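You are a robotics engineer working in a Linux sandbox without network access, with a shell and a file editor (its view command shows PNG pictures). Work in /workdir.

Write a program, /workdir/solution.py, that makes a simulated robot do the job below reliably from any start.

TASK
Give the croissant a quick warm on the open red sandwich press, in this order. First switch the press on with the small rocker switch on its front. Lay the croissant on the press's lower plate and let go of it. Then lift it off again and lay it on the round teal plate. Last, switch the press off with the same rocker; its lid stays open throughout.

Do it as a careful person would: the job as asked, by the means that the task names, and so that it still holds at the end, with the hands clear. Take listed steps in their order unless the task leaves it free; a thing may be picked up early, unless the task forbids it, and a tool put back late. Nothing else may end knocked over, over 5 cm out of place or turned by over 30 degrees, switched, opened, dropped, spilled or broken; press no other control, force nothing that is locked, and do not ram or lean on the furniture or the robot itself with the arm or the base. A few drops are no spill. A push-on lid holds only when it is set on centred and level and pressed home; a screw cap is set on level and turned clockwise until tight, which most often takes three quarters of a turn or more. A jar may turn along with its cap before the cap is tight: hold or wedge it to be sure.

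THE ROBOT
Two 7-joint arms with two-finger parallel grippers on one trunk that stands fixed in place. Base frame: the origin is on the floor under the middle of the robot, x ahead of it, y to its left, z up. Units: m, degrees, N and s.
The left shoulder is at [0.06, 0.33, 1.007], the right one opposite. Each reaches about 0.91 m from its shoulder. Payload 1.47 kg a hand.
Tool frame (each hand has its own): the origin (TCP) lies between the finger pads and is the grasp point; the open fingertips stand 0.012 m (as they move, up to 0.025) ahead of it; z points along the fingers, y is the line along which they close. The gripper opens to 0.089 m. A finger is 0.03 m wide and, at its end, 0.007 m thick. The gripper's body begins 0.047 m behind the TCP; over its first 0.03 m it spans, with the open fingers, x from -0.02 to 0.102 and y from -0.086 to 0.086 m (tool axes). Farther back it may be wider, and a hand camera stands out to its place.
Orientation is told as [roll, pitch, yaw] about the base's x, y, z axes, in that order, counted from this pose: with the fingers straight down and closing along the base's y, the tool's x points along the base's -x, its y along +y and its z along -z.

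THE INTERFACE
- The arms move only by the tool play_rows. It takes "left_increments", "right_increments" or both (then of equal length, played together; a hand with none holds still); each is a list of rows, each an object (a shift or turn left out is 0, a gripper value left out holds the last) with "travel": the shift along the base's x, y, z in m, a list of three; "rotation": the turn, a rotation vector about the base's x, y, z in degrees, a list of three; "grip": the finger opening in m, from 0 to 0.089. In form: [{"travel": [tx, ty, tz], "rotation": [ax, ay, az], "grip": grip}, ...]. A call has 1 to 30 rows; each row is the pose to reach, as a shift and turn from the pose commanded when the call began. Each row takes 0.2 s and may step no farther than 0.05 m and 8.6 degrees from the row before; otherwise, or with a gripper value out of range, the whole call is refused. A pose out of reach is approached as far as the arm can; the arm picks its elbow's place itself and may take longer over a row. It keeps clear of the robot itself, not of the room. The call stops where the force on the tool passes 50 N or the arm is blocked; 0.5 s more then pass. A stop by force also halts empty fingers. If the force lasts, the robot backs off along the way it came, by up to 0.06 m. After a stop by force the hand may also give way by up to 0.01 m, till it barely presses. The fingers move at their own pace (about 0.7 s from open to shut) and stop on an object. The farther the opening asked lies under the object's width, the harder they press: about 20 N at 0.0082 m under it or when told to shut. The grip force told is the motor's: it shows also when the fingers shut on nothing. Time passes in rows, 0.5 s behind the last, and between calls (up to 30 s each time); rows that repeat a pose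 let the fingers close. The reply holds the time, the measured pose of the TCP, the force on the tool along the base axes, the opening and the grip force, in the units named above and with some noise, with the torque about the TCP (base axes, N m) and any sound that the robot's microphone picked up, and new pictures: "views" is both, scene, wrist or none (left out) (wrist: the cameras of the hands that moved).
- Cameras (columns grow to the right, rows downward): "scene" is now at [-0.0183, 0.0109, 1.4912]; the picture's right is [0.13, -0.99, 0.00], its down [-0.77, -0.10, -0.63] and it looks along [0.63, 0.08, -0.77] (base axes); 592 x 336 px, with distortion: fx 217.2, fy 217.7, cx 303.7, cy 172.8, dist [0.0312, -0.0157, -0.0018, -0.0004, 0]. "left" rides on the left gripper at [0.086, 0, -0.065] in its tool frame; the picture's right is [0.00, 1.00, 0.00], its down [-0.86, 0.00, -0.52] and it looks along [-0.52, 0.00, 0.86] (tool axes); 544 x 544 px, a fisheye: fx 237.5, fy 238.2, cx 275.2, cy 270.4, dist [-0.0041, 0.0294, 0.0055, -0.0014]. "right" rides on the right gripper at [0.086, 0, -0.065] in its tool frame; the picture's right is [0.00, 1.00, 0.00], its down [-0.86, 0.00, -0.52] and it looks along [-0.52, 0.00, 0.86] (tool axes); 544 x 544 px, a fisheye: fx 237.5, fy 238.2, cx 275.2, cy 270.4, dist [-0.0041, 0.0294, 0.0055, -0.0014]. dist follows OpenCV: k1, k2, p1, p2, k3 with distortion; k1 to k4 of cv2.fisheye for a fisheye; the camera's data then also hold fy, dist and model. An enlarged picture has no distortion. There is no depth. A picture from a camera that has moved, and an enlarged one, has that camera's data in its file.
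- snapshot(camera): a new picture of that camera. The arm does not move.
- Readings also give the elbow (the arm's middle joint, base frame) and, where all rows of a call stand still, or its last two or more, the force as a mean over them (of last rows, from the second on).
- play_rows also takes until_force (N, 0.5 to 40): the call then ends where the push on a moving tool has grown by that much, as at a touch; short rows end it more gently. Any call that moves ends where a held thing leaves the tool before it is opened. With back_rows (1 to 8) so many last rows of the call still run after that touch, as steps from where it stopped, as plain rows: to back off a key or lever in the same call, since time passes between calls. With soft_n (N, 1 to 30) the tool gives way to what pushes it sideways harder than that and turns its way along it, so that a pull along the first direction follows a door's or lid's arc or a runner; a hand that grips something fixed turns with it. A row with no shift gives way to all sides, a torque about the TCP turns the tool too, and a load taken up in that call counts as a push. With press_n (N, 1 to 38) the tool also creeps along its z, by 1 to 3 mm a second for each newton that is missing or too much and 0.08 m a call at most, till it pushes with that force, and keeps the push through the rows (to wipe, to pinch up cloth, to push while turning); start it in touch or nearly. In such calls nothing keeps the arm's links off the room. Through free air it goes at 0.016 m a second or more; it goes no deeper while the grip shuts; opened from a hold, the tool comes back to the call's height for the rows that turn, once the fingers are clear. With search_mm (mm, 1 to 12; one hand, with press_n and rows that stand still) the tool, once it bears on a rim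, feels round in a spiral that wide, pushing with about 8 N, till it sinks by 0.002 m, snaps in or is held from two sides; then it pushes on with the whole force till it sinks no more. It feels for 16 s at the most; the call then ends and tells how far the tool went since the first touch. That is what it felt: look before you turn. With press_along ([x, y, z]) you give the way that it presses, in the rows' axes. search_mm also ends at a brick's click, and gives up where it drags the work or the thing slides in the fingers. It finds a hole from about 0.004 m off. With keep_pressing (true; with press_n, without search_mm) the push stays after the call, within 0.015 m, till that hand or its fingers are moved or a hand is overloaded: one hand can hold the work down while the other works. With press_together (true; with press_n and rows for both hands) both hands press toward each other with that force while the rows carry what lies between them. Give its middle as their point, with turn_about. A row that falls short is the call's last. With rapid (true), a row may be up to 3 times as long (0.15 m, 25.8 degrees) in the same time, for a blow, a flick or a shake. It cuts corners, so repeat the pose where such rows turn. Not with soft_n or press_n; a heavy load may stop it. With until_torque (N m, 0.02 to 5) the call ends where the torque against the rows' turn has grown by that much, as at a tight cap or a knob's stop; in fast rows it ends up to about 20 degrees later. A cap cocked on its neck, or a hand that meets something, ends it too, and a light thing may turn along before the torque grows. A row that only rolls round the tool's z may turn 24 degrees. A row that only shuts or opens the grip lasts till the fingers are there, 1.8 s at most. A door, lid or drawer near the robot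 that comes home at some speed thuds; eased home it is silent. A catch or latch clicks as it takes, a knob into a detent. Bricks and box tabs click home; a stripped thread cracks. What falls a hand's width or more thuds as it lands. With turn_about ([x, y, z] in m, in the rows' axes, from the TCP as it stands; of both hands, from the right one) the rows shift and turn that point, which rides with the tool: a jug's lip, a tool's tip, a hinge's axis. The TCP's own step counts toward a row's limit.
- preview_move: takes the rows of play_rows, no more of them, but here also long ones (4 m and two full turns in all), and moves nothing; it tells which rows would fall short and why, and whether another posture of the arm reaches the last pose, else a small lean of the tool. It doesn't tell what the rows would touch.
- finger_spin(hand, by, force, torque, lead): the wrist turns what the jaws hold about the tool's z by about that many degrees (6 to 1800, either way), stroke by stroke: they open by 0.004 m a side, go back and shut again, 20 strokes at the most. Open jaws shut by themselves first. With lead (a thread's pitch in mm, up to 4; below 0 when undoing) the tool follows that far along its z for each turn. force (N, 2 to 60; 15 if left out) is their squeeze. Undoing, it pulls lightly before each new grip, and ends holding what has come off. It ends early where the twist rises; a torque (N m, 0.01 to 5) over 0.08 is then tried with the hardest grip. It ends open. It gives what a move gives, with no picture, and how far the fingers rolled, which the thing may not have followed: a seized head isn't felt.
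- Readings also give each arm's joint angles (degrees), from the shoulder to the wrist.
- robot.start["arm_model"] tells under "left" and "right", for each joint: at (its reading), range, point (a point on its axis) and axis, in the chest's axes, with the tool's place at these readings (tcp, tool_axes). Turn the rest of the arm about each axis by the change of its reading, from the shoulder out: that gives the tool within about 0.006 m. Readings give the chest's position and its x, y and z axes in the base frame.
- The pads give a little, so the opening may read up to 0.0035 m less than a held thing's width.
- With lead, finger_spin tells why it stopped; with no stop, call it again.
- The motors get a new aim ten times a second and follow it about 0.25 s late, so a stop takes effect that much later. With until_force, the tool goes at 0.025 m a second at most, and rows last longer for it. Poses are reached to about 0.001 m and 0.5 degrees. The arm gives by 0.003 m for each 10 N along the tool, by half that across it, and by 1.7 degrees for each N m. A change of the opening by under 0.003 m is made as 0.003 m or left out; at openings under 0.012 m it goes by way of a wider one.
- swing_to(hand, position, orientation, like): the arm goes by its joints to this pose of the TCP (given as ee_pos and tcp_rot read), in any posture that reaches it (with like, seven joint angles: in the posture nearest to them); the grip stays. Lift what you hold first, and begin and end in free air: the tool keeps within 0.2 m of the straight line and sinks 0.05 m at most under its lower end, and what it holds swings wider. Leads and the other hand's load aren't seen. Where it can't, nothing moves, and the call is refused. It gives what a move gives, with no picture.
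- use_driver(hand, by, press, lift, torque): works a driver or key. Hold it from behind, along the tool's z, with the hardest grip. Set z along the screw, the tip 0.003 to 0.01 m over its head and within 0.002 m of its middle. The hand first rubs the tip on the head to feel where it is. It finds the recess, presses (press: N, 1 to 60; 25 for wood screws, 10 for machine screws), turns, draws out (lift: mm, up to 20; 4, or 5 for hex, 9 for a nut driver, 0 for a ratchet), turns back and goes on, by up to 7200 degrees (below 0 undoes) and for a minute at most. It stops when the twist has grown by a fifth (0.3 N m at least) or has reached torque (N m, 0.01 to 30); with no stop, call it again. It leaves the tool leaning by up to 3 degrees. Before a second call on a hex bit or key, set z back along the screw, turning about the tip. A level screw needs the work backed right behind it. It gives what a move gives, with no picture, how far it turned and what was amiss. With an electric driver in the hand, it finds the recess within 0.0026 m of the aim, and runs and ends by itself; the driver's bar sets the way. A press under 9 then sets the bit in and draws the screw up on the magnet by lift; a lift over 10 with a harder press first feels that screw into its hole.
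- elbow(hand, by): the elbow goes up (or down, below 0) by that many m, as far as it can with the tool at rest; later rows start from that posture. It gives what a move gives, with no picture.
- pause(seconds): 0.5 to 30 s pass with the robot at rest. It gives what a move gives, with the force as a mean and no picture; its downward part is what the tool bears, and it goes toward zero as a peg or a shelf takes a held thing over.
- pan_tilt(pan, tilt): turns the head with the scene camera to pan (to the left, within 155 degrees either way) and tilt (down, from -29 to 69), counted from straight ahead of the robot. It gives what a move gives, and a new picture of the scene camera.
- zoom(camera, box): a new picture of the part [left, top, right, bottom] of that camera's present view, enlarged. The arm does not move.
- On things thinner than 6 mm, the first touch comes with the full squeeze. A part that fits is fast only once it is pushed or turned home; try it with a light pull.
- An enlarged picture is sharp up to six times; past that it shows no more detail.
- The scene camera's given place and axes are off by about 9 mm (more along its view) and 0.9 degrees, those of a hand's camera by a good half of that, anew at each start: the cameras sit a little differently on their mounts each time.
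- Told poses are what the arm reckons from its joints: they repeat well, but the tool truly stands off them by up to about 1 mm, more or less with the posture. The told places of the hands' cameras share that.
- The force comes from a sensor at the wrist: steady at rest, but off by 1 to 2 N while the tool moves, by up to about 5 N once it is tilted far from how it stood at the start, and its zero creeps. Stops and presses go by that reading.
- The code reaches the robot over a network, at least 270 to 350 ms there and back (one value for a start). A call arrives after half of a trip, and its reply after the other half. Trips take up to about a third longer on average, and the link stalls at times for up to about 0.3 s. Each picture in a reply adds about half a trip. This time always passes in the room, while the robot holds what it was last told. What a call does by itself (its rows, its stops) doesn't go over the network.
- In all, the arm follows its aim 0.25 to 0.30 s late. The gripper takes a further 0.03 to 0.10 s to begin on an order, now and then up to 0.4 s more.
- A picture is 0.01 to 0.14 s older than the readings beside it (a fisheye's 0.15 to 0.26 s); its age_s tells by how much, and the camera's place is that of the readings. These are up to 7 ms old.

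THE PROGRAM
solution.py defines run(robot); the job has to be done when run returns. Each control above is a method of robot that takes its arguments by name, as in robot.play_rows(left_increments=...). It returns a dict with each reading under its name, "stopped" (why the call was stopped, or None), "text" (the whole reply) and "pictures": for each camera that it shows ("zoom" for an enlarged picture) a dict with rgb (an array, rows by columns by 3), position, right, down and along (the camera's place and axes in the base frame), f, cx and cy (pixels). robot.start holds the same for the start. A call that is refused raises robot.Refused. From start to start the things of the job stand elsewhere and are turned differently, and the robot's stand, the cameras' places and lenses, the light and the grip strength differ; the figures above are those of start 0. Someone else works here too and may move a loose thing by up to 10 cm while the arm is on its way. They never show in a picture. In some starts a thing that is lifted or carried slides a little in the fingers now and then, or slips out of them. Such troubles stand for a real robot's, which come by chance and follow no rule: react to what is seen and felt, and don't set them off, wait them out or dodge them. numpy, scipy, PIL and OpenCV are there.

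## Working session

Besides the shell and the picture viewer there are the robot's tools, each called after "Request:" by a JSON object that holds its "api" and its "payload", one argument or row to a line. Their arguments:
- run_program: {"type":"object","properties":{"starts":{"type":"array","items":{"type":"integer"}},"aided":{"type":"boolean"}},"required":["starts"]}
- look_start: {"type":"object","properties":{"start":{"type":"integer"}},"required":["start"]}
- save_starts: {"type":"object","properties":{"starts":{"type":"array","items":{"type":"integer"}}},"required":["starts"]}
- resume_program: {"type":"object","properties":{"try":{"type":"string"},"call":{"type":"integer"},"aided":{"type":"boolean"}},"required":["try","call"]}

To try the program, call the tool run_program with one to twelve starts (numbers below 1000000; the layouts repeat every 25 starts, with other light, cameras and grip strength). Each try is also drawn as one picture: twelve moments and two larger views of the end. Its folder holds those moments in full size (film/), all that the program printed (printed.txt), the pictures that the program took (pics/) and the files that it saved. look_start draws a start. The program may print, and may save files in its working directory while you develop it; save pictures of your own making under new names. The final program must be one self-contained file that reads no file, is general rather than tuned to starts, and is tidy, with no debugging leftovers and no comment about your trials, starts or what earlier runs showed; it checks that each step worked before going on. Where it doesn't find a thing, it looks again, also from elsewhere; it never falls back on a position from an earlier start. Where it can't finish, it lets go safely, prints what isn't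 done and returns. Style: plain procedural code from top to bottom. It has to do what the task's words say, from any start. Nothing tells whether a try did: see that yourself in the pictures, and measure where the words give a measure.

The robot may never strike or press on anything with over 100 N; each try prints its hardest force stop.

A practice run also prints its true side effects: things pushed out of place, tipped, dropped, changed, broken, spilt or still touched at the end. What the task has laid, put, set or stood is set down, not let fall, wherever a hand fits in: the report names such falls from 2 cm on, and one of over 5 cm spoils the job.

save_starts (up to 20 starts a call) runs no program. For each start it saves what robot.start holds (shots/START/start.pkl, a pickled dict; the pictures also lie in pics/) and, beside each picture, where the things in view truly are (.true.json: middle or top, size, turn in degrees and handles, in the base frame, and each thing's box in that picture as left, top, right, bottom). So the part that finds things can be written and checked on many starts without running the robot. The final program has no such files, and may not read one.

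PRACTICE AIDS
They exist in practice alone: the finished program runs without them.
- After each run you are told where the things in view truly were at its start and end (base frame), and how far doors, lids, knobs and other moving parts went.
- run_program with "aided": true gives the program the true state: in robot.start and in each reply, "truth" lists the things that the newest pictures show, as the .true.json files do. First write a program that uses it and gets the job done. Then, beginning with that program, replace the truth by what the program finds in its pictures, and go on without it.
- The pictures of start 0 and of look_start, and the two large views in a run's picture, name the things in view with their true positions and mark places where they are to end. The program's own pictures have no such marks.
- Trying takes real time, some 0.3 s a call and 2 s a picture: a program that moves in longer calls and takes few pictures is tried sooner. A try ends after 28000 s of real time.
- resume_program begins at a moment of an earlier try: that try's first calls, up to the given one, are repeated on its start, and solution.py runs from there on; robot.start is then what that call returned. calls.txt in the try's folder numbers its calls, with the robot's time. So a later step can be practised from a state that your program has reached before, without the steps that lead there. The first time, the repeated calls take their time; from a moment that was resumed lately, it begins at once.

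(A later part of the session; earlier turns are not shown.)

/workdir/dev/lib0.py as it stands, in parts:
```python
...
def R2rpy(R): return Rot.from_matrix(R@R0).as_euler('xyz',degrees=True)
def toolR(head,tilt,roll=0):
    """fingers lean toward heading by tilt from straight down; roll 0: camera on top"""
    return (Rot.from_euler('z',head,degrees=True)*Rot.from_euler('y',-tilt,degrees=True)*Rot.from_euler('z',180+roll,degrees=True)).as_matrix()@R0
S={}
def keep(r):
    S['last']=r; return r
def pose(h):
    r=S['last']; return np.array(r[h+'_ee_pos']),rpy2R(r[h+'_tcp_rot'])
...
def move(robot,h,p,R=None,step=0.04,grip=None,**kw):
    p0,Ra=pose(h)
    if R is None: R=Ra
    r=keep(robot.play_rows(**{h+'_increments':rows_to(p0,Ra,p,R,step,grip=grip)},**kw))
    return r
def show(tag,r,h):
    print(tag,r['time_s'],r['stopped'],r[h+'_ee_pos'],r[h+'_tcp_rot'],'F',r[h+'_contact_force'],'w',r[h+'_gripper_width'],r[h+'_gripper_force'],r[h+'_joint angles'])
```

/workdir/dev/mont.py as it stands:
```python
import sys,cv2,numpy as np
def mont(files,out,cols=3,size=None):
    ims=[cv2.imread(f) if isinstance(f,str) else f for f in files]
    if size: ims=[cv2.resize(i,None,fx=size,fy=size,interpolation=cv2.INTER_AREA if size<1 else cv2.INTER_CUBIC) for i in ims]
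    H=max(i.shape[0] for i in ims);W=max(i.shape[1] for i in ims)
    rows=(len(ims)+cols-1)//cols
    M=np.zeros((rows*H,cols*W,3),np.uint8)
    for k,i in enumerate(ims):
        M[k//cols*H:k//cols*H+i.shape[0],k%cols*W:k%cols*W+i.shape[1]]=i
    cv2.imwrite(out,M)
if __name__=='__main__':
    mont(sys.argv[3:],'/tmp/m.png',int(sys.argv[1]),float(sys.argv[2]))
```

View /tmp/m.png

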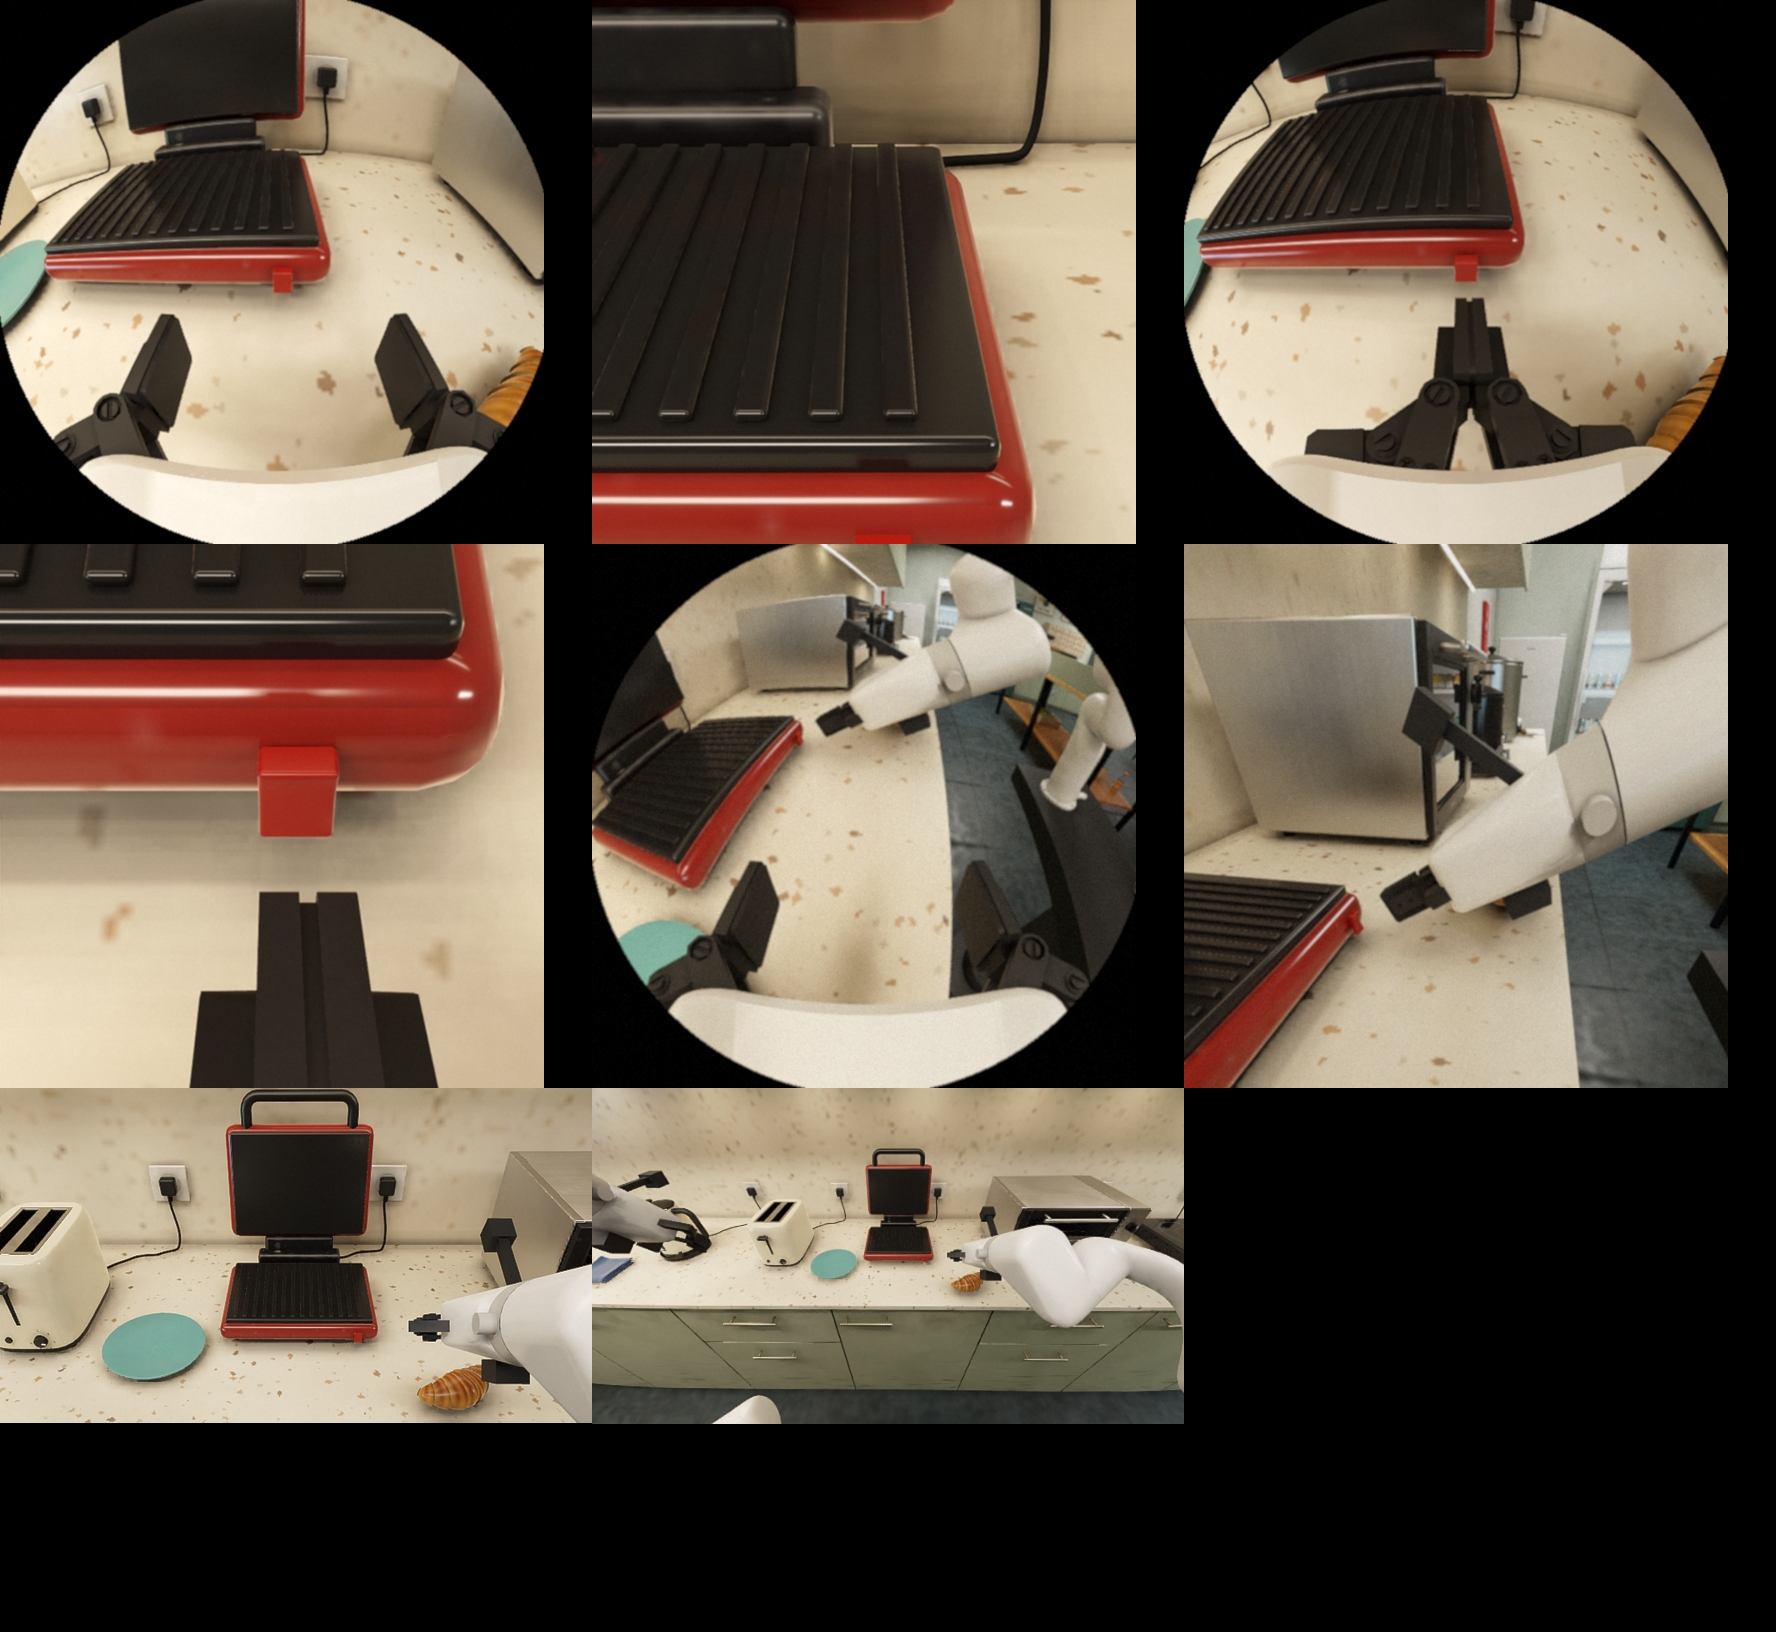

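```bash
cd /workdir/dev; cat >> lib0.py <<'E'
def proj(pic,P):
    d=np.atleast_2d(P)-pic['position']
    x,y,z=d@pic['right'],d@pic['down'],d@pic['along']
    if pic.get('model')=='fisheye':
        r=np.hypot(x,y)+1e-12; t=np.arctan2(r,z); k=pic['dist']
        s=t*(1+k[0]*t**2+k[1]*t**4+k[2]*t**6+k[3]*t**8)/r
        a,b=x*s,y*s
    else:
        a,b=x/z,y/z
        if 'dist' in pic:
            k=pic['dist']; r2=a*a+b*b; g=1+k[0]*r2+k[1]*r2**2+k[4]*r2**3
            a,b=a*g+2*k[2]*a*b+k[3]*(r2+2*a*a), b*g+k[2]*(r2+2*b*b)+2*k[3]*a*b
    return np.stack([pic['cx']+pic['f']*a,pic['cy']+pic.get('fy',pic['f'])*b],-1)
def zoom_at(robot,h,pic,P,half):
    u,v=proj(pic,P)[0]
    return robot.zoom(camera=h,box=[int(u-half),int(v-half),int(u+half),int(v+half)])['pictures']['zoom']
def truth(r,n):
    return [t for t in r['truth'] if t['name']==n][0]
E
cat > e2.py <<'E'
def run(robot):
    keep(robot.start)
    r=keep(robot.swing_to(hand='left',position=[0.45,0.3,1.15],orientation=R2rpy(toolR(-60,60)).tolist()))
    r=keep(robot.swing_to(hand='right',position=[0.6,-0.2,1.15],orientation=R2rpy(toolR(0,60)).tolist()))
    r=move(robot,'right',[0.68,-0.2,1.12],toolR(0,90),grip=0)
    r=move(robot,'left',[0.56,0.12,1.08],toolR(-90,110))
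    out=[]
    for roll,g in [(0,0),(90,0),(90,0.089),(90,0.06)]:
        r=move(robot,'right',[0.68,-0.2,1.12],toolR(0,90,roll),grip=g); keep(robot.pause(seconds=1))
        pic=robot.snapshot(camera='left')['pictures']['left']
        z=zoom_at(robot,'left',pic,[0.57,-0.2,1.12],110)
        z2=zoom_at(robot,'left',pic,[0.67,-0.2,1.12],45)
        out.append((pose('right'),z,z2,pic)); show('g',S['last'],'right')
    pickle.dump(out,open('grip.pkl','wb'))
    r=move(robot,'right',[0.6,-0.11,1.1],toolR(0,45),grip=0)
    r=move(robot,'left',[0.62,0.08,1.0],toolR(-70,65))
    Rt=toolR(0,35)
    tip=Rt@np.array([0.015,0,0.025])
    def look():
        pic=robot.snapshot(camera='left')['pictures']['left']
        z=zoom_at(robot,'left',pic,[0.69,-0.11,0.928],45)
        pic=robot.snapshot(camera='right')['pictures']['right']
        z=zoom_at(robot,'right',pic,[0.7,-0.11,0.928],45)
    for zz in (0.921,0.935):
        r=move(robot,'right',np.array([0.675,-0.11,zz+0.04])-tip,Rt)
        r=move(robot,'right',np.array([0.675,-0.11,zz])-tip,Rt); show('pre',r,'right')
        look()
        for i in range(26):
            x=0.685+i*0.001
            r=move(robot,'right',np.array([x,-0.11,zz])-tip,Rt)
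            print(x,pose('right')[0]+pose('right')[1]@[0.015,0,0.025],r['right_contact_force'],[t['now'] for t in r['truth'] if 'switch' in t['name']],[l for l in r['text'].split('\n') if 'sound' in l.lower() or 'click' in l])
            if np.linalg.norm(r['right_contact_force'])>14: break
        look()
        r=move(robot,'right',np.array([0.675,-0.11,zz])-tip,Rt)
        look()
E
cat lib0.py e2.py > ../solution.py
```

```text
(no output)
```

Request:
{"api": "run_program", "payload": {
  "starts": [0],
  "aided": true
}}

```text
start 0: the program ran to its end; ended at 91 s after 91 calls; force stops 0; side effects: none; picture: runs/004_start0/film.png
truly, at the start (base frame, m): sandwich press switch middle [0.699, -0.11, 0.928], turned to -7.0 degrees (shut -7.0, open 7.0); croissant middle [0.568, -0.267, 0.927], turned -62.0 degrees; second sandwich press plate top [0.819, 0.0, 0.958], turned -90.0 degrees; teal plate middle [0.695, 0.272, 0.908], turned -5.0 degrees; mini oven door middle [0.697, -0.611, 1.043], turned to -0.0 degrees (shut 0.0, open 88.0); mini oven temperature dial middle [0.683, -0.831, 1.092], turned to -0.0 degrees (shut 0.0, open 270.0); mini oven timer dial middle [0.683, -0.831, 0.994], turned to 0.0 degrees (shut 0.0, open 270.0)
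truly, at the end (base frame, m): sandwich press switch middle [0.699, -0.11, 0.928], turned to -7.0 degrees (shut -7.0, open 7.0); croissant middle [0.568, -0.267, 0.927], turned -62.0 degrees; second sandwich press plate top [0.819, 0.0, 0.958], turned -90.0 degrees; teal plate middle [0.695, 0.272, 0.908], turned -5.0 degrees; sandwich press middle [0.836, 0.0, 0.934], turned -90.0 degrees; sandwich press cord middle [1.04, -0.135, 0.928]; sandwich press plate middle [0.999, 0.0, 1.106], turned to 100.0 degrees (shut 0.0, open 100.0); sandwich press plug middle [1.087, -0.2, 1.06], turned -90.0 degrees
truly, parts that move: sandwich press switch turns from -7 (shut) to 7 (open) degrees: -7 at the start, -7 to 7 on the way, -7 at the end; mini oven door turns from 0 (shut) to 88 (open) degrees: -0 at the start, -0 to -0 on the way, -0 at the end; mini oven temperature dial turns from 0 (shut) to 270 (open) degrees: -0 at the start, -0 to -0 on the way, -0 at the end; mini oven timer dial turns from 0 (shut) to 270 (open) degrees: 0 at the start, 0 to 0 on the way, 0 at the end; toaster browning dial turns from 0 (shut) to 250 (open) degrees: 100 at the start, 100 to 100 on the way, 100 at the end; toaster lever slides from 0 (shut) to 76 (open) mm: -0 at the start, -0 to -0 on the way, -0 at the end; sandwich press plate turns from 0 (shut) to 100 (open) degrees: 100 at the start, 100 to 100 on the way, 100 at the end
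0, 0.6, 0.3] [-7.0] []
0.6920000000000001 [ 0.69222653 -0.11070706  0.91992485] [-0.1, 0.5, 0.1] [-7.0] []
0.6930000000000001 [ 0.69222633 -0.11003942  0.92132485] [-0.3, 0.7, 0.2] [-7.0] []
0.6940000000000001 [ 0.69452633 -0.10936058  0.92122485] [-0.1, 0.8, -0.5] [-7.0] []
0.6950000000000001 [ 0.69554701 -0.11033952  0.92157134] [0.0, 0.6, -0.2] [-7.0] []
0.6960000000000001 [ 0.69532653 -0.11040706  0.92022485] [0.1, 0.3, -0.2] [-7.0] []
0.6970000000000001 [ 0.69682666 -0.10975069  0.92152488] [-1.5, -0.4, 0.1] [-6.5] []
0.6980000000000001 [ 0.69694704 -0.10943665  0.92147137] [-3.5, 0.1, 1.5] [-6.1] []
0.6990000000000001 [ 0.69820528 -0.10911426  0.92047839] [-5.4, 0.1, 0.8] [7.0] ['heard: click']
0.7000000000000001 [ 0.69832203 -0.10914363  0.92049297] [-10.7, -0.4, 1.3] [7.0] []
0.7010000000000001 [ 0.69850576 -0.10929287  0.92057839] [-15.4, 0.0, 2.3] [7.0] []
pre 64.4 None [0.6477, -0.1107, 0.9466] [0.0, 34.8, -179.6] F [0.2, 0.4, -0.1] w 0.0 15.9 [-105.3, -23.7, 125.2, 116.5, 12.9, 17.6, 16.3]
0.685 [ 0.68578846 -0.10914658  0.93526442] [0.2, 0.7, -0.5] [7.0] []
0.686 [ 0.68558494 -0.11049003  0.935032  ] [0.1, 0.3, 0.0] [7.0] []
0.687 [ 0.68678494 -0.10929003  0.935132  ] [-0.5, 0.1, -0.5] [7.0] []
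0.6880000000000001 [ 0.68818771 -0.11083821  0.93446554] [0.2, 0.4, -0.3] [7.0] []
0.6890000000000001 [ 0.68938494 -0.10959003  0.935332  ] [0.4, 0.3, -0.2] [7.0] []
0.6900000000000001 [ 0.69020579 -0.10969007  0.93517842] [0.3, 0.8, 0.1] [7.0] []
0.6910000000000001 [ 0.69050858 -0.11046015  0.93531102] [-0.1, 0.4, -0.1] [7.0] []
0.6920000000000001 [ 0.69250579 -0.10959007  0.93417842] [-0.1, 0.3, -0.1] [7.0] []
0.6930000000000001 [ 0.69250579 -0.11049007  0.93517842] [-0.1, 0.5, -0.2] [7.0] []
0.6940000000000001 [ 0.69470527 -0.10961145  0.93527842] [-0.1, 0.6, -0.1] [7.0] []
0.6950000000000001 [ 0.69470878 -0.11019323  0.93561102] [0.2, 0.3, 0.1] [7.0] []
0.6960000000000001 [ 0.69538541 -0.10986744  0.93423275] [0.1, 0.8, -0.3] [7.0] []
0.6970000000000001 [ 0.69676378 -0.10955818  0.93468562] [-2.1, 0.4, -0.3] [6.4] []
0.6980000000000001 [ 0.69876794 -0.11114654  0.93511786] [-1.5, 0.9, 1.1] [-7.0] ['heard: click']
0.6990000000000001 [ 0.69874704 -0.11123665  0.93507137] [-3.0, -0.6, 0.9] [-7.0] []
0.7000000000000001 [ 0.69882672 -0.11114079  0.93502497] [-6.3, -2.4, 2.1] [-7.0] []
0.7010000000000001 [ 0.69888488 -0.1111309   0.93503225] [-12.6, -4.5, 3.7] [-7.0] []
0.7020000000000001 [ 0.69886378 -0.11114182  0.93498562] [-21.4, -7.2, 6.3] [-7.0] []
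```

```bash
cd /workdir/runs/004_start0; ls pics | grep zoom.png | tr '\n' ' '; cat > /tmp/g.py <<'E'
import sys; sys.path.insert(0,'/workdir/dev')
from lib0 import *; from mont import mont
out=pickle.load(open('grip.pkl','rb'))
ims=[]
for k,((p,R),z,z2,pic) in enumerate(out):
    if k==1: continue
    # rectify onto the plane through the tool axis facing the camera
    a=R[:,0] if k==0 else R[:,1]
    s=np.arange(-0.30,0.04,0.0004); t=np.arange(0.13,-0.13,-0.0004)
    Sg,Tg=np.meshgrid(s,t)
    P=p+Sg.reshape(-1,1)*R[:,2]+Tg.reshape(-1,1)*a
    uv=proj(z,P).astype(np.float32).reshape(*Sg.shape,2)
    im=cv2.remap(z['rgb'][:,:,::-1],uv[...,0],uv[...,1],cv2.INTER_LINEAR)
    for v in np.arange(-0.30,0.04,0.02):
        x=int((v+0.30)/0.0004); cv2.line(im,(x,0),(x,im.shape[0]),(0,255,0) if abs(v)>1e-6 else (0,0,255),1); cv2.putText(im,'%d'%round(v*1000),(x+2,12),0,0.4,(255,0,0))
    for v in np.arange(-0.12,0.13,0.02):
        y=int((0.13-v)/0.0004); cv2.line(im,(0,y),(im.shape[1],y),(0,255,0) if abs(v)>1e-6 else (0,0,255),1); cv2.putText(im,'%d'%round(v*1000),(2,y-2),0,0.4,(255,0,0))
    ims.append(im)
    print(pic['position'],p)
mont(ims+[out[0][2]['rgb'][:,:,::-1]],'/tmp/m.png',2)
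import glob
z=sorted(glob.glob('pics/*zoom.png'))[8:]
mont(z,'/tmp/m2.png',6,0.55)
E
python3 /tmp/g.py
```

```text
010_zoom.png 011_zoom.png 016_zoom.png 017_zoom.png 022_zoom.png 023_zoom.png 027_zoom.png 028_zoom.png 036_zoom.png 038_zoom.png 061_zoom.png 063_zoom.png 066_zoom.png 068_zoom.png 073_zoom.png 075_zoom.png 099_zoom.png 101_zoom.png 105_zoom.png 107_zoom.png [0.5584 0.2097 1.1385] [ 0.6802 -0.1994  1.1203]
[0.5584 0.2097 1.1384] [ 0.6803 -0.2004  1.1198]
[0.5584 0.2097 1.1385] [ 0.6803 -0.2003  1.1198]
```

View /tmp/m.png

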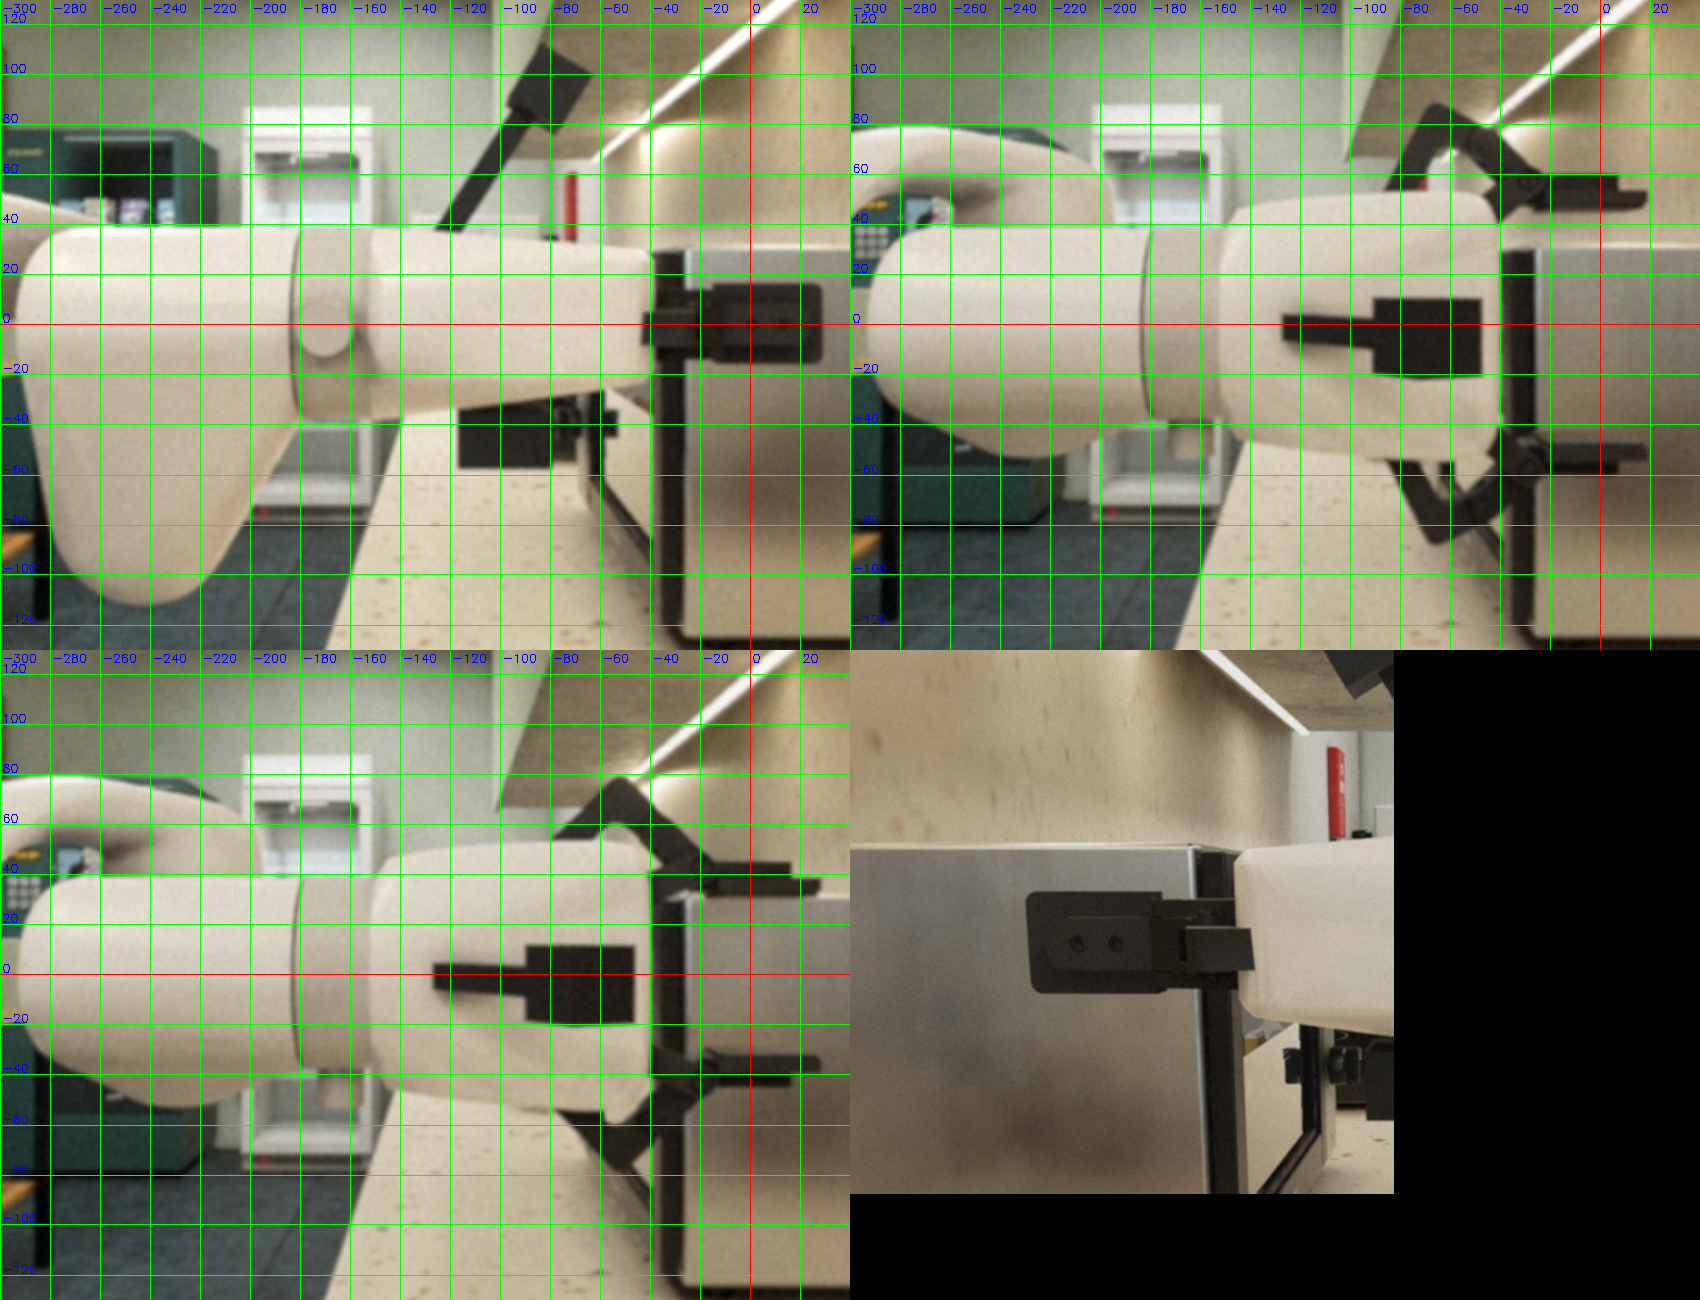

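View /tmp/m2.png

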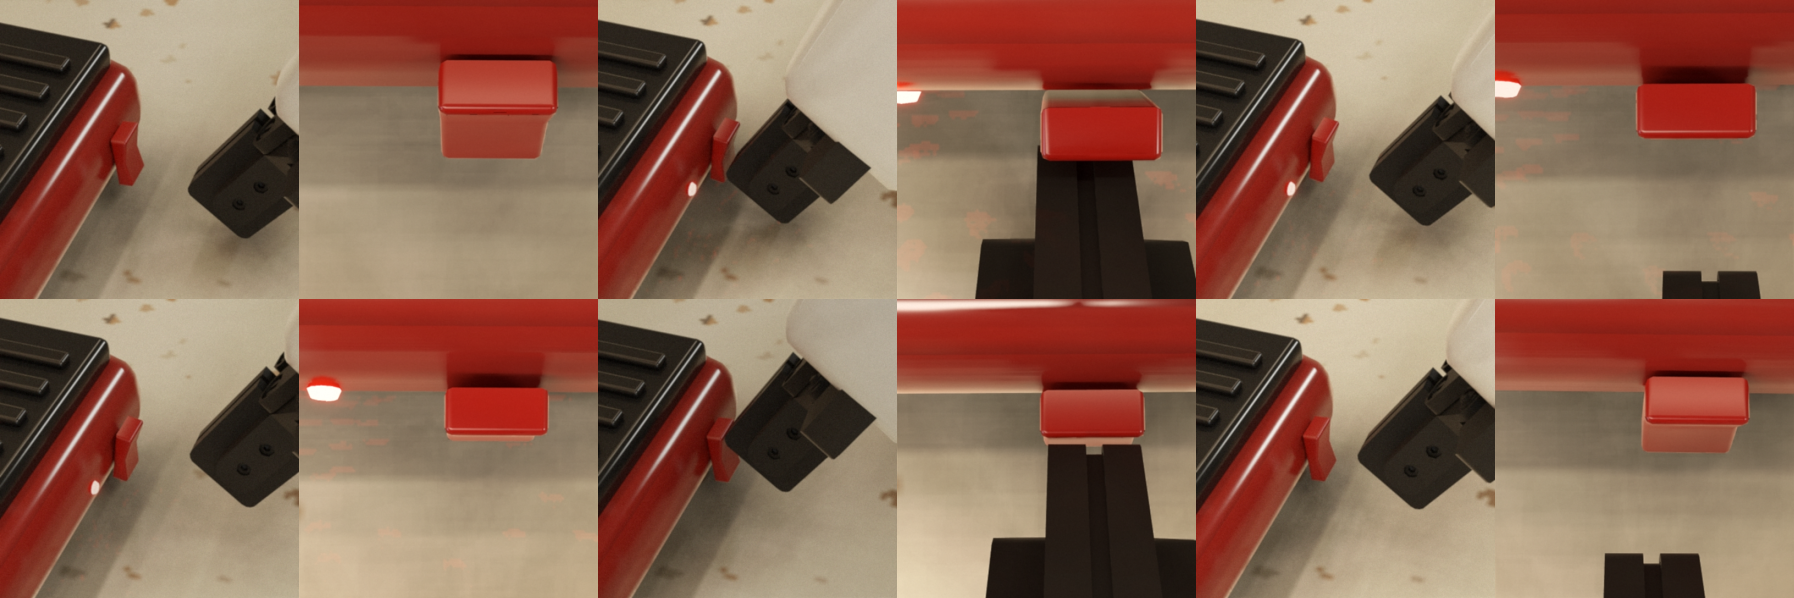

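```bash
cd /workdir/dev; cat > e3.py <<'E'
def run(robot):
    keep(robot.start)
    c=truth(robot.start,'croissant'); C=np.array(c['centre']); yaw=(c['yaw']+90)%180-90
    r=keep(robot.swing_to(hand='left',position=[0.45,0.3,1.15],orientation=R2rpy(toolR(-60,60)).tolist()))
    Rt=toolR(yaw,0)
    r=keep(robot.swing_to(hand='right',position=(C+[0,0,0.2]).tolist(),orientation=R2rpy(Rt).tolist())); show('a',r,'right')
    def look():
        pic=robot.snapshot(camera='right')['pictures']['right']
        z=zoom_at(robot,'right',pic,C,130)
        pic=robot.snapshot(camera='left')['pictures']['left']
        z=zoom_at(robot,'left',pic,C,60)
    r=move(robot,'left',C+[-0.02,0.25,0.05],toolR(-90,85))
    look()
    r=move(robot,'right',C+[0,0,0.1],Rt)
    look()
    r=move(robot,'right',C+[0,0,0.003],Rt); show('a',r,'right')
    look()
    for g in np.arange(0.078,0.04,-0.003):
        r=keep(robot.play_rows(right_increments=[{'grip':float(g)}]*3))
        print('%.4f'%g,r['right_gripper_width'],r['right_gripper_force'],r['right_contact_force'],r['time_s'])
        r=keep(robot.pause(seconds=0.5))
        print('      ',r['right_gripper_width'],r['right_gripper_force'],r['right_contact_force'],r['time_s'])
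        if r['right_gripper_force']>2.0: break
    look()
    r=move(robot,'right',C+[0,0,0.04],Rt,step=0.01); show('a',r,'right')
    r=keep(robot.pause(seconds=1)); show('a',r,'right'); print(r['text'],truth(r,'croissant'))
    look()
    r=move(robot,'right',C+[0,0,0.0],Rt,step=0.01,until_force=1.0); show('a',r,'right'); print(r['text'])
    r=keep(robot.play_rows(right_increments=[{'grip':0.089}]*3))
    r=move(robot,'right',C+[0,0,0.1],Rt)
    look()
E
cat lib0.py e3.py > ../solution.py
```

```text
(no output)
```

Request:
{"api": "run_program", "payload": {
  "starts": [18],
  "aided": true
}}

```text
start 18: the program ran to its end; ended at 37 s after 36 calls; force stops 0; side effects: treat croissant broken; picture: runs/005_start18/film.png
truly, at the start (base frame, m): sandwich press switch middle [0.699, -0.11, 0.928], turned to -7.0 degrees (shut -7.0, open 7.0); croissant middle [0.569, -0.276, 0.927], turned -25.0 degrees; second sandwich press plate top [0.819, 0.0, 0.958], turned -90.0 degrees; teal plate middle [0.786, 0.278, 0.908], turned -169.0 degrees
truly, at the end (base frame, m): sandwich press switch middle [0.699, -0.11, 0.928], turned to -7.0 degrees (shut -7.0, open 7.0); croissant middle [0.587, -0.291, 0.922], turned -29.0 degrees; second sandwich press plate top [0.819, 0.0, 0.958], turned -90.0 degrees; teal plate middle [0.786, 0.278, 0.908], turned -169.0 degrees; sandwich press middle [0.836, 0.0, 0.934], turned -90.0 degrees; mini oven door middle [0.697, -0.611, 1.043], turned to -0.0 degrees (shut 0.0, open 88.0)
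truly, parts that move: sandwich press switch turns from -7 (shut) to 7 (open) degrees: -7 at the start, -7 to -7 on the way, -7 at the end; toaster browning dial turns from 0 (shut) to 250 (open) degrees: 100 at the start, 100 to 100 on the way, 100 at the end; toaster lever slides from 0 (shut) to 76 (open) mm: -0 at the start, -0 to -0 on the way, -0 at the end; mini oven door turns from 0 (shut) to 88 (open) degrees: -0 at the start, -0 to -0 on the way, -0 at the end; utensil drawer slides from 0 (shut) to 420 (open) mm: 0 at the start, 0 to 0 on the way, 0 at the end
09 2.6 [-0.6, -1.5, 3.8] 21.8
a 25.5 None [0.569, -0.2754, 0.9662] [-0.4, 0.0, 155.2] F [0.2, -0.2, -0.2] w 0.0781 0.1 [21.4, 8.3, -16.4, 107.5, 3.0, 64.4, 28.7]
a 27.3 None [0.569, -0.2754, 0.966] [-0.4, -0.1, 155.2] F [0.2, -0.2, -0.3] w 0.0781 0.1 [21.4, 8.3, -16.4, 107.4, 3.0, 64.5, 28.7]
time_s: 27.3
left_ee_pos: [0.5488, -0.026, 0.9767]
left_tcp_rot: [-2.0, 84.8, 88.1]
left_contact_force: [0.2, -0.1, 0.5]
left_mean force: [0.2, -0.08, 0.48]
left_ft_torque: [0.07, -0.03, -0.02]
left_gripper_width: 0.0887
left_gripper_force: 0.1
left_joint angles: [32.5, 24.4, -20.2, 114.6, 102.4, 82.7, -137.1]
left_elbow: [0.2102, 0.2561, 1.253]
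right_ee_pos: [0.569, -0.2754, 0.966]
right_tcp_rot: [-0.4, -0.1, 155.2]
right_contact_force: [0.2, -0.2, -0.3]
right_mean force: [0.1, -0.1, -0.3]
right_ft_torque: [0.02, 0.03, 0.0]
right_gripper_width: 0.0781
right_gripper_force: 0.1
right_joint angles: [21.4, 8.3, -16.4, 107.4, 3.0, 64.5, 28.7]
right_elbow: [0.151, -0.3101, 1.2898]
chest position: [-0.0, 0.0, 1.007]
chest axes: [[1.0, 0.0, 0.0], [0.0, 1.0, 0.0], [0.0, 0.0, 1.0]]
head pan, tilt: [0.0, 48.4] {'name': 'croissant', 'centre': [0.587, -0.291, 0.922], 'size': [0.14, 0.066, 0.054], 'yaw': -29.0, 'tilt': 5, 'foot_top_z': [0.892, 0.953]}
a 31.8 stopped in row 4 (right hand): the force on the tool changed by as much as was asked; the commanded pose now lies on the row's line, as far along as the tool got [0.5682, -0.2756, 0.9334] [0.2, 0.0, 155.2] F [0.0, -0.1, 0.0] w 0.0781 0.0 [21.3, 10.0, -16.1, 110.8, 3.0, 59.6, 28.7]
time_s: 31.8
left_ee_pos: [0.5487, -0.026, 0.9767]
left_tcp_rot: [-2.1, 84.8, 88.1]
left_contact_force: [0.3, 0.4, 0.5]
left_ft_torque: [0.07, -0.03, -0.05]
left_gripper_width: 0.0887
left_gripper_force: 0.0
left_joint angles: [32.5, 24.4, -20.2, 114.6, 102.4, 82.7, -137.1]
left_elbow: [0.2102, 0.2561, 1.253]
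right_ee_pos: [0.5682, -0.2756, 0.9334]
right_tcp_rot: [0.2, 0.0, 155.2]
right_contact_force: [0.0, -0.1, 0.0]
right_ft_torque: [0.01, 0.0, 0.0]
right_gripper_width: 0.0781
right_gripper_force: 0.0
right_joint angles: [21.3, 10.0, -16.1, 110.8, 3.0, 59.6, 28.7]
right_elbow: [0.1591, -0.307, 1.287]
right joints allow a turn about the tool's z of: [150.0, -200.0]
chest position: [-0.0, 0.0, 1.007]
chest axes: [[1.0, 0.0, 0.0], [0.0, 1.0, 0.0], [0.0, 0.0, 1.0]]
head pan, tilt: [0.0, 48.4]
stopped in row 4 (right hand): the force on the tool changed by as much as was asked; the commanded pose now lies on the row's line, as far along as the tool got
```

```bash
cd /workdir/runs/005_start18; head -8 printed.txt; python3 /workdir/dev/mont.py 4 0.75 pics/*zoom.png
```

```text
a 6.4 None [0.569, -0.2759, 1.1272] [0.1, 0.0, 154.9] F [0.0, -0.1, -0.3] w 0.0887 0.0 [22.0, 9.0, -18.1, 80.1, 2.7, 91.4, 29.3]
a 16.5 None [0.5725, -0.2803, 0.9431] [0.9, 1.1, 154.5] F [-7.8, -7.5, 32.2] w 0.0877 0.2 [21.9, 9.9, -16.8, 109.5, 1.7, 60.6, 30.0]
0.0780 0.0809 2.0 [-0.7, -1.5, 4.1] 20.5
       0.0809 2.6 [-0.6, -1.5, 3.8] 21.8
a 25.5 None [0.569, -0.2754, 0.9662] [-0.4, 0.0, 155.2] F [0.2, -0.2, -0.2] w 0.0781 0.1 [21.4, 8.3, -16.4, 107.5, 3.0, 64.4, 28.7]
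a 27.3 None [0.569, -0.2754, 0.966] [-0.4, -0.1, 155.2] F [0.2, -0.2, -0.3] w 0.0781 0.1 [21.4, 8.3, -16.4, 107.4, 3.0, 64.5, 28.7]
time_s: 27.3
left_ee_pos: [0.5488, -0.026, 0.9767]
```

View /tmp/m.png

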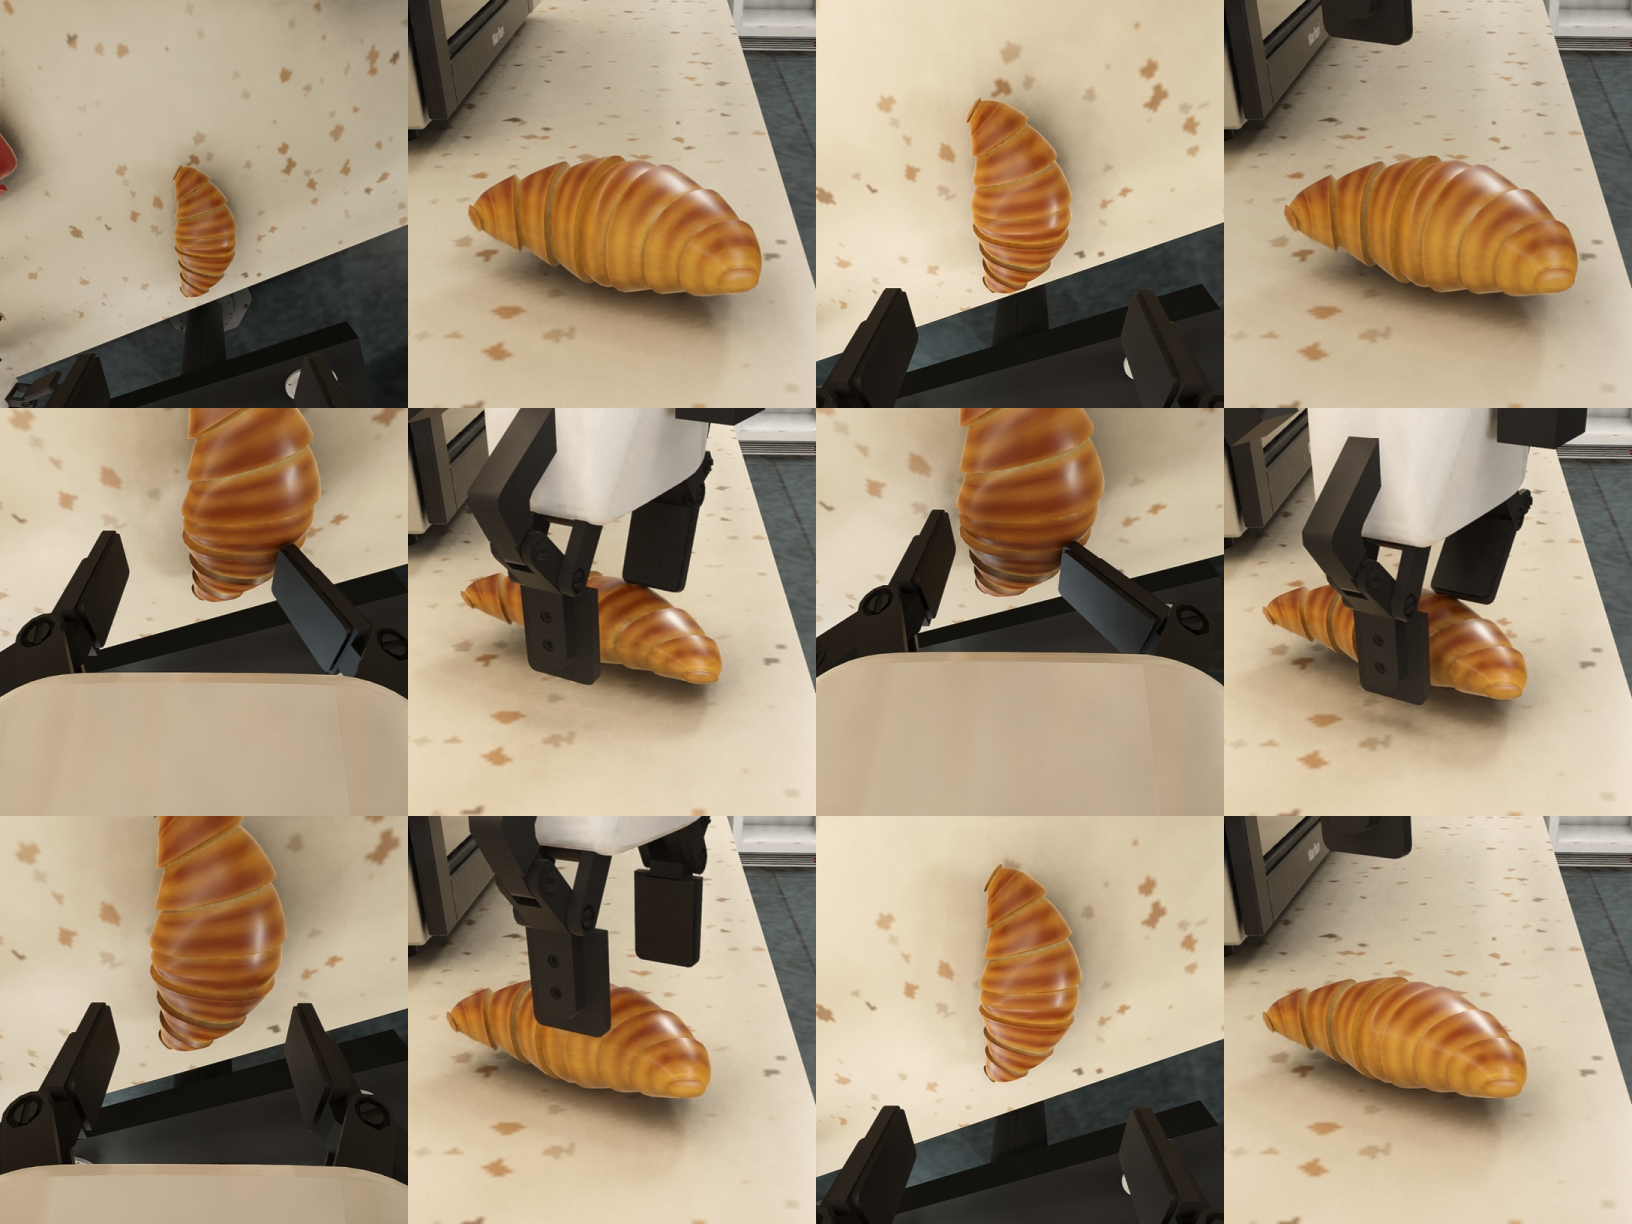

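```bash
cd /workdir/dev; cat > e3.py <<'E'
def run(robot):
    keep(robot.start)
    c=truth(robot.start,'croissant'); C=np.array(c['centre']); yaw=(c['yaw']+90)%180-90
    r=keep(robot.swing_to(hand='left',position=[0.45,0.3,1.15],orientation=R2rpy(toolR(-60,60)).tolist()))
    Rt=toolR(yaw,0)
    r=keep(robot.swing_to(hand='right',position=(C+[0,0,0.2]).tolist(),orientation=R2rpy(Rt).tolist())); show('a',r,'right')
    def look():
        r=robot.snapshot(camera='right'); c=truth(r,'croissant'); print(c)
        pic=robot.snapshot(camera='left')['pictures']['left']
        z=zoom_at(robot,'left',pic,C,60)
        return np.array(c['centre']),toolR((c['yaw']+90)%180-90,0)
    r=move(robot,'left',C+[-0.02,0.25,0.05],toolR(-90,85))
    C,Rt=look()
    r=move(robot,'right',C+[0,0,0.07],Rt)
    C,Rt=look()
    r=move(robot,'right',C+[0,0,0.003],Rt,until_force=3); show('a',r,'right')
    look()
    for g in np.arange(0.078,0.04,-0.003):
        r=keep(robot.play_rows(right_increments=[{'grip':float(g)}]))
        print('%.4f'%g,r['right_gripper_width'],r['right_gripper_force'],r['right_contact_force'],r['time_s'])
        r=keep(robot.pause(seconds=0.5))
        print('      ',r['right_gripper_width'],r['right_gripper_force'],r['right_contact_force'],r['time_s'])
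        if r['right_gripper_force']>2.0: break
    look()
    r=move(robot,'right',C+[0,0,0.04],Rt,step=0.01); show('a',r,'right')
    r=keep(robot.pause(seconds=1)); show('a',r,'right'); print(r['right_mean force'])
    look()
    r=move(robot,'right',C+[0,0,0.0],Rt,step=0.004,until_force=1.5); show('a',r,'right')
    r=keep(robot.pause(seconds=1)); show('a',r,'right'); print(r['right_mean force'])
    r=keep(robot.play_rows(right_increments=[{'grip':0.089}]*3))
    r=move(robot,'right',C+[0,0,0.1],Rt)
    look()
E
cat lib0.py e3.py > ../solution.py
```

```text
(no output)
```

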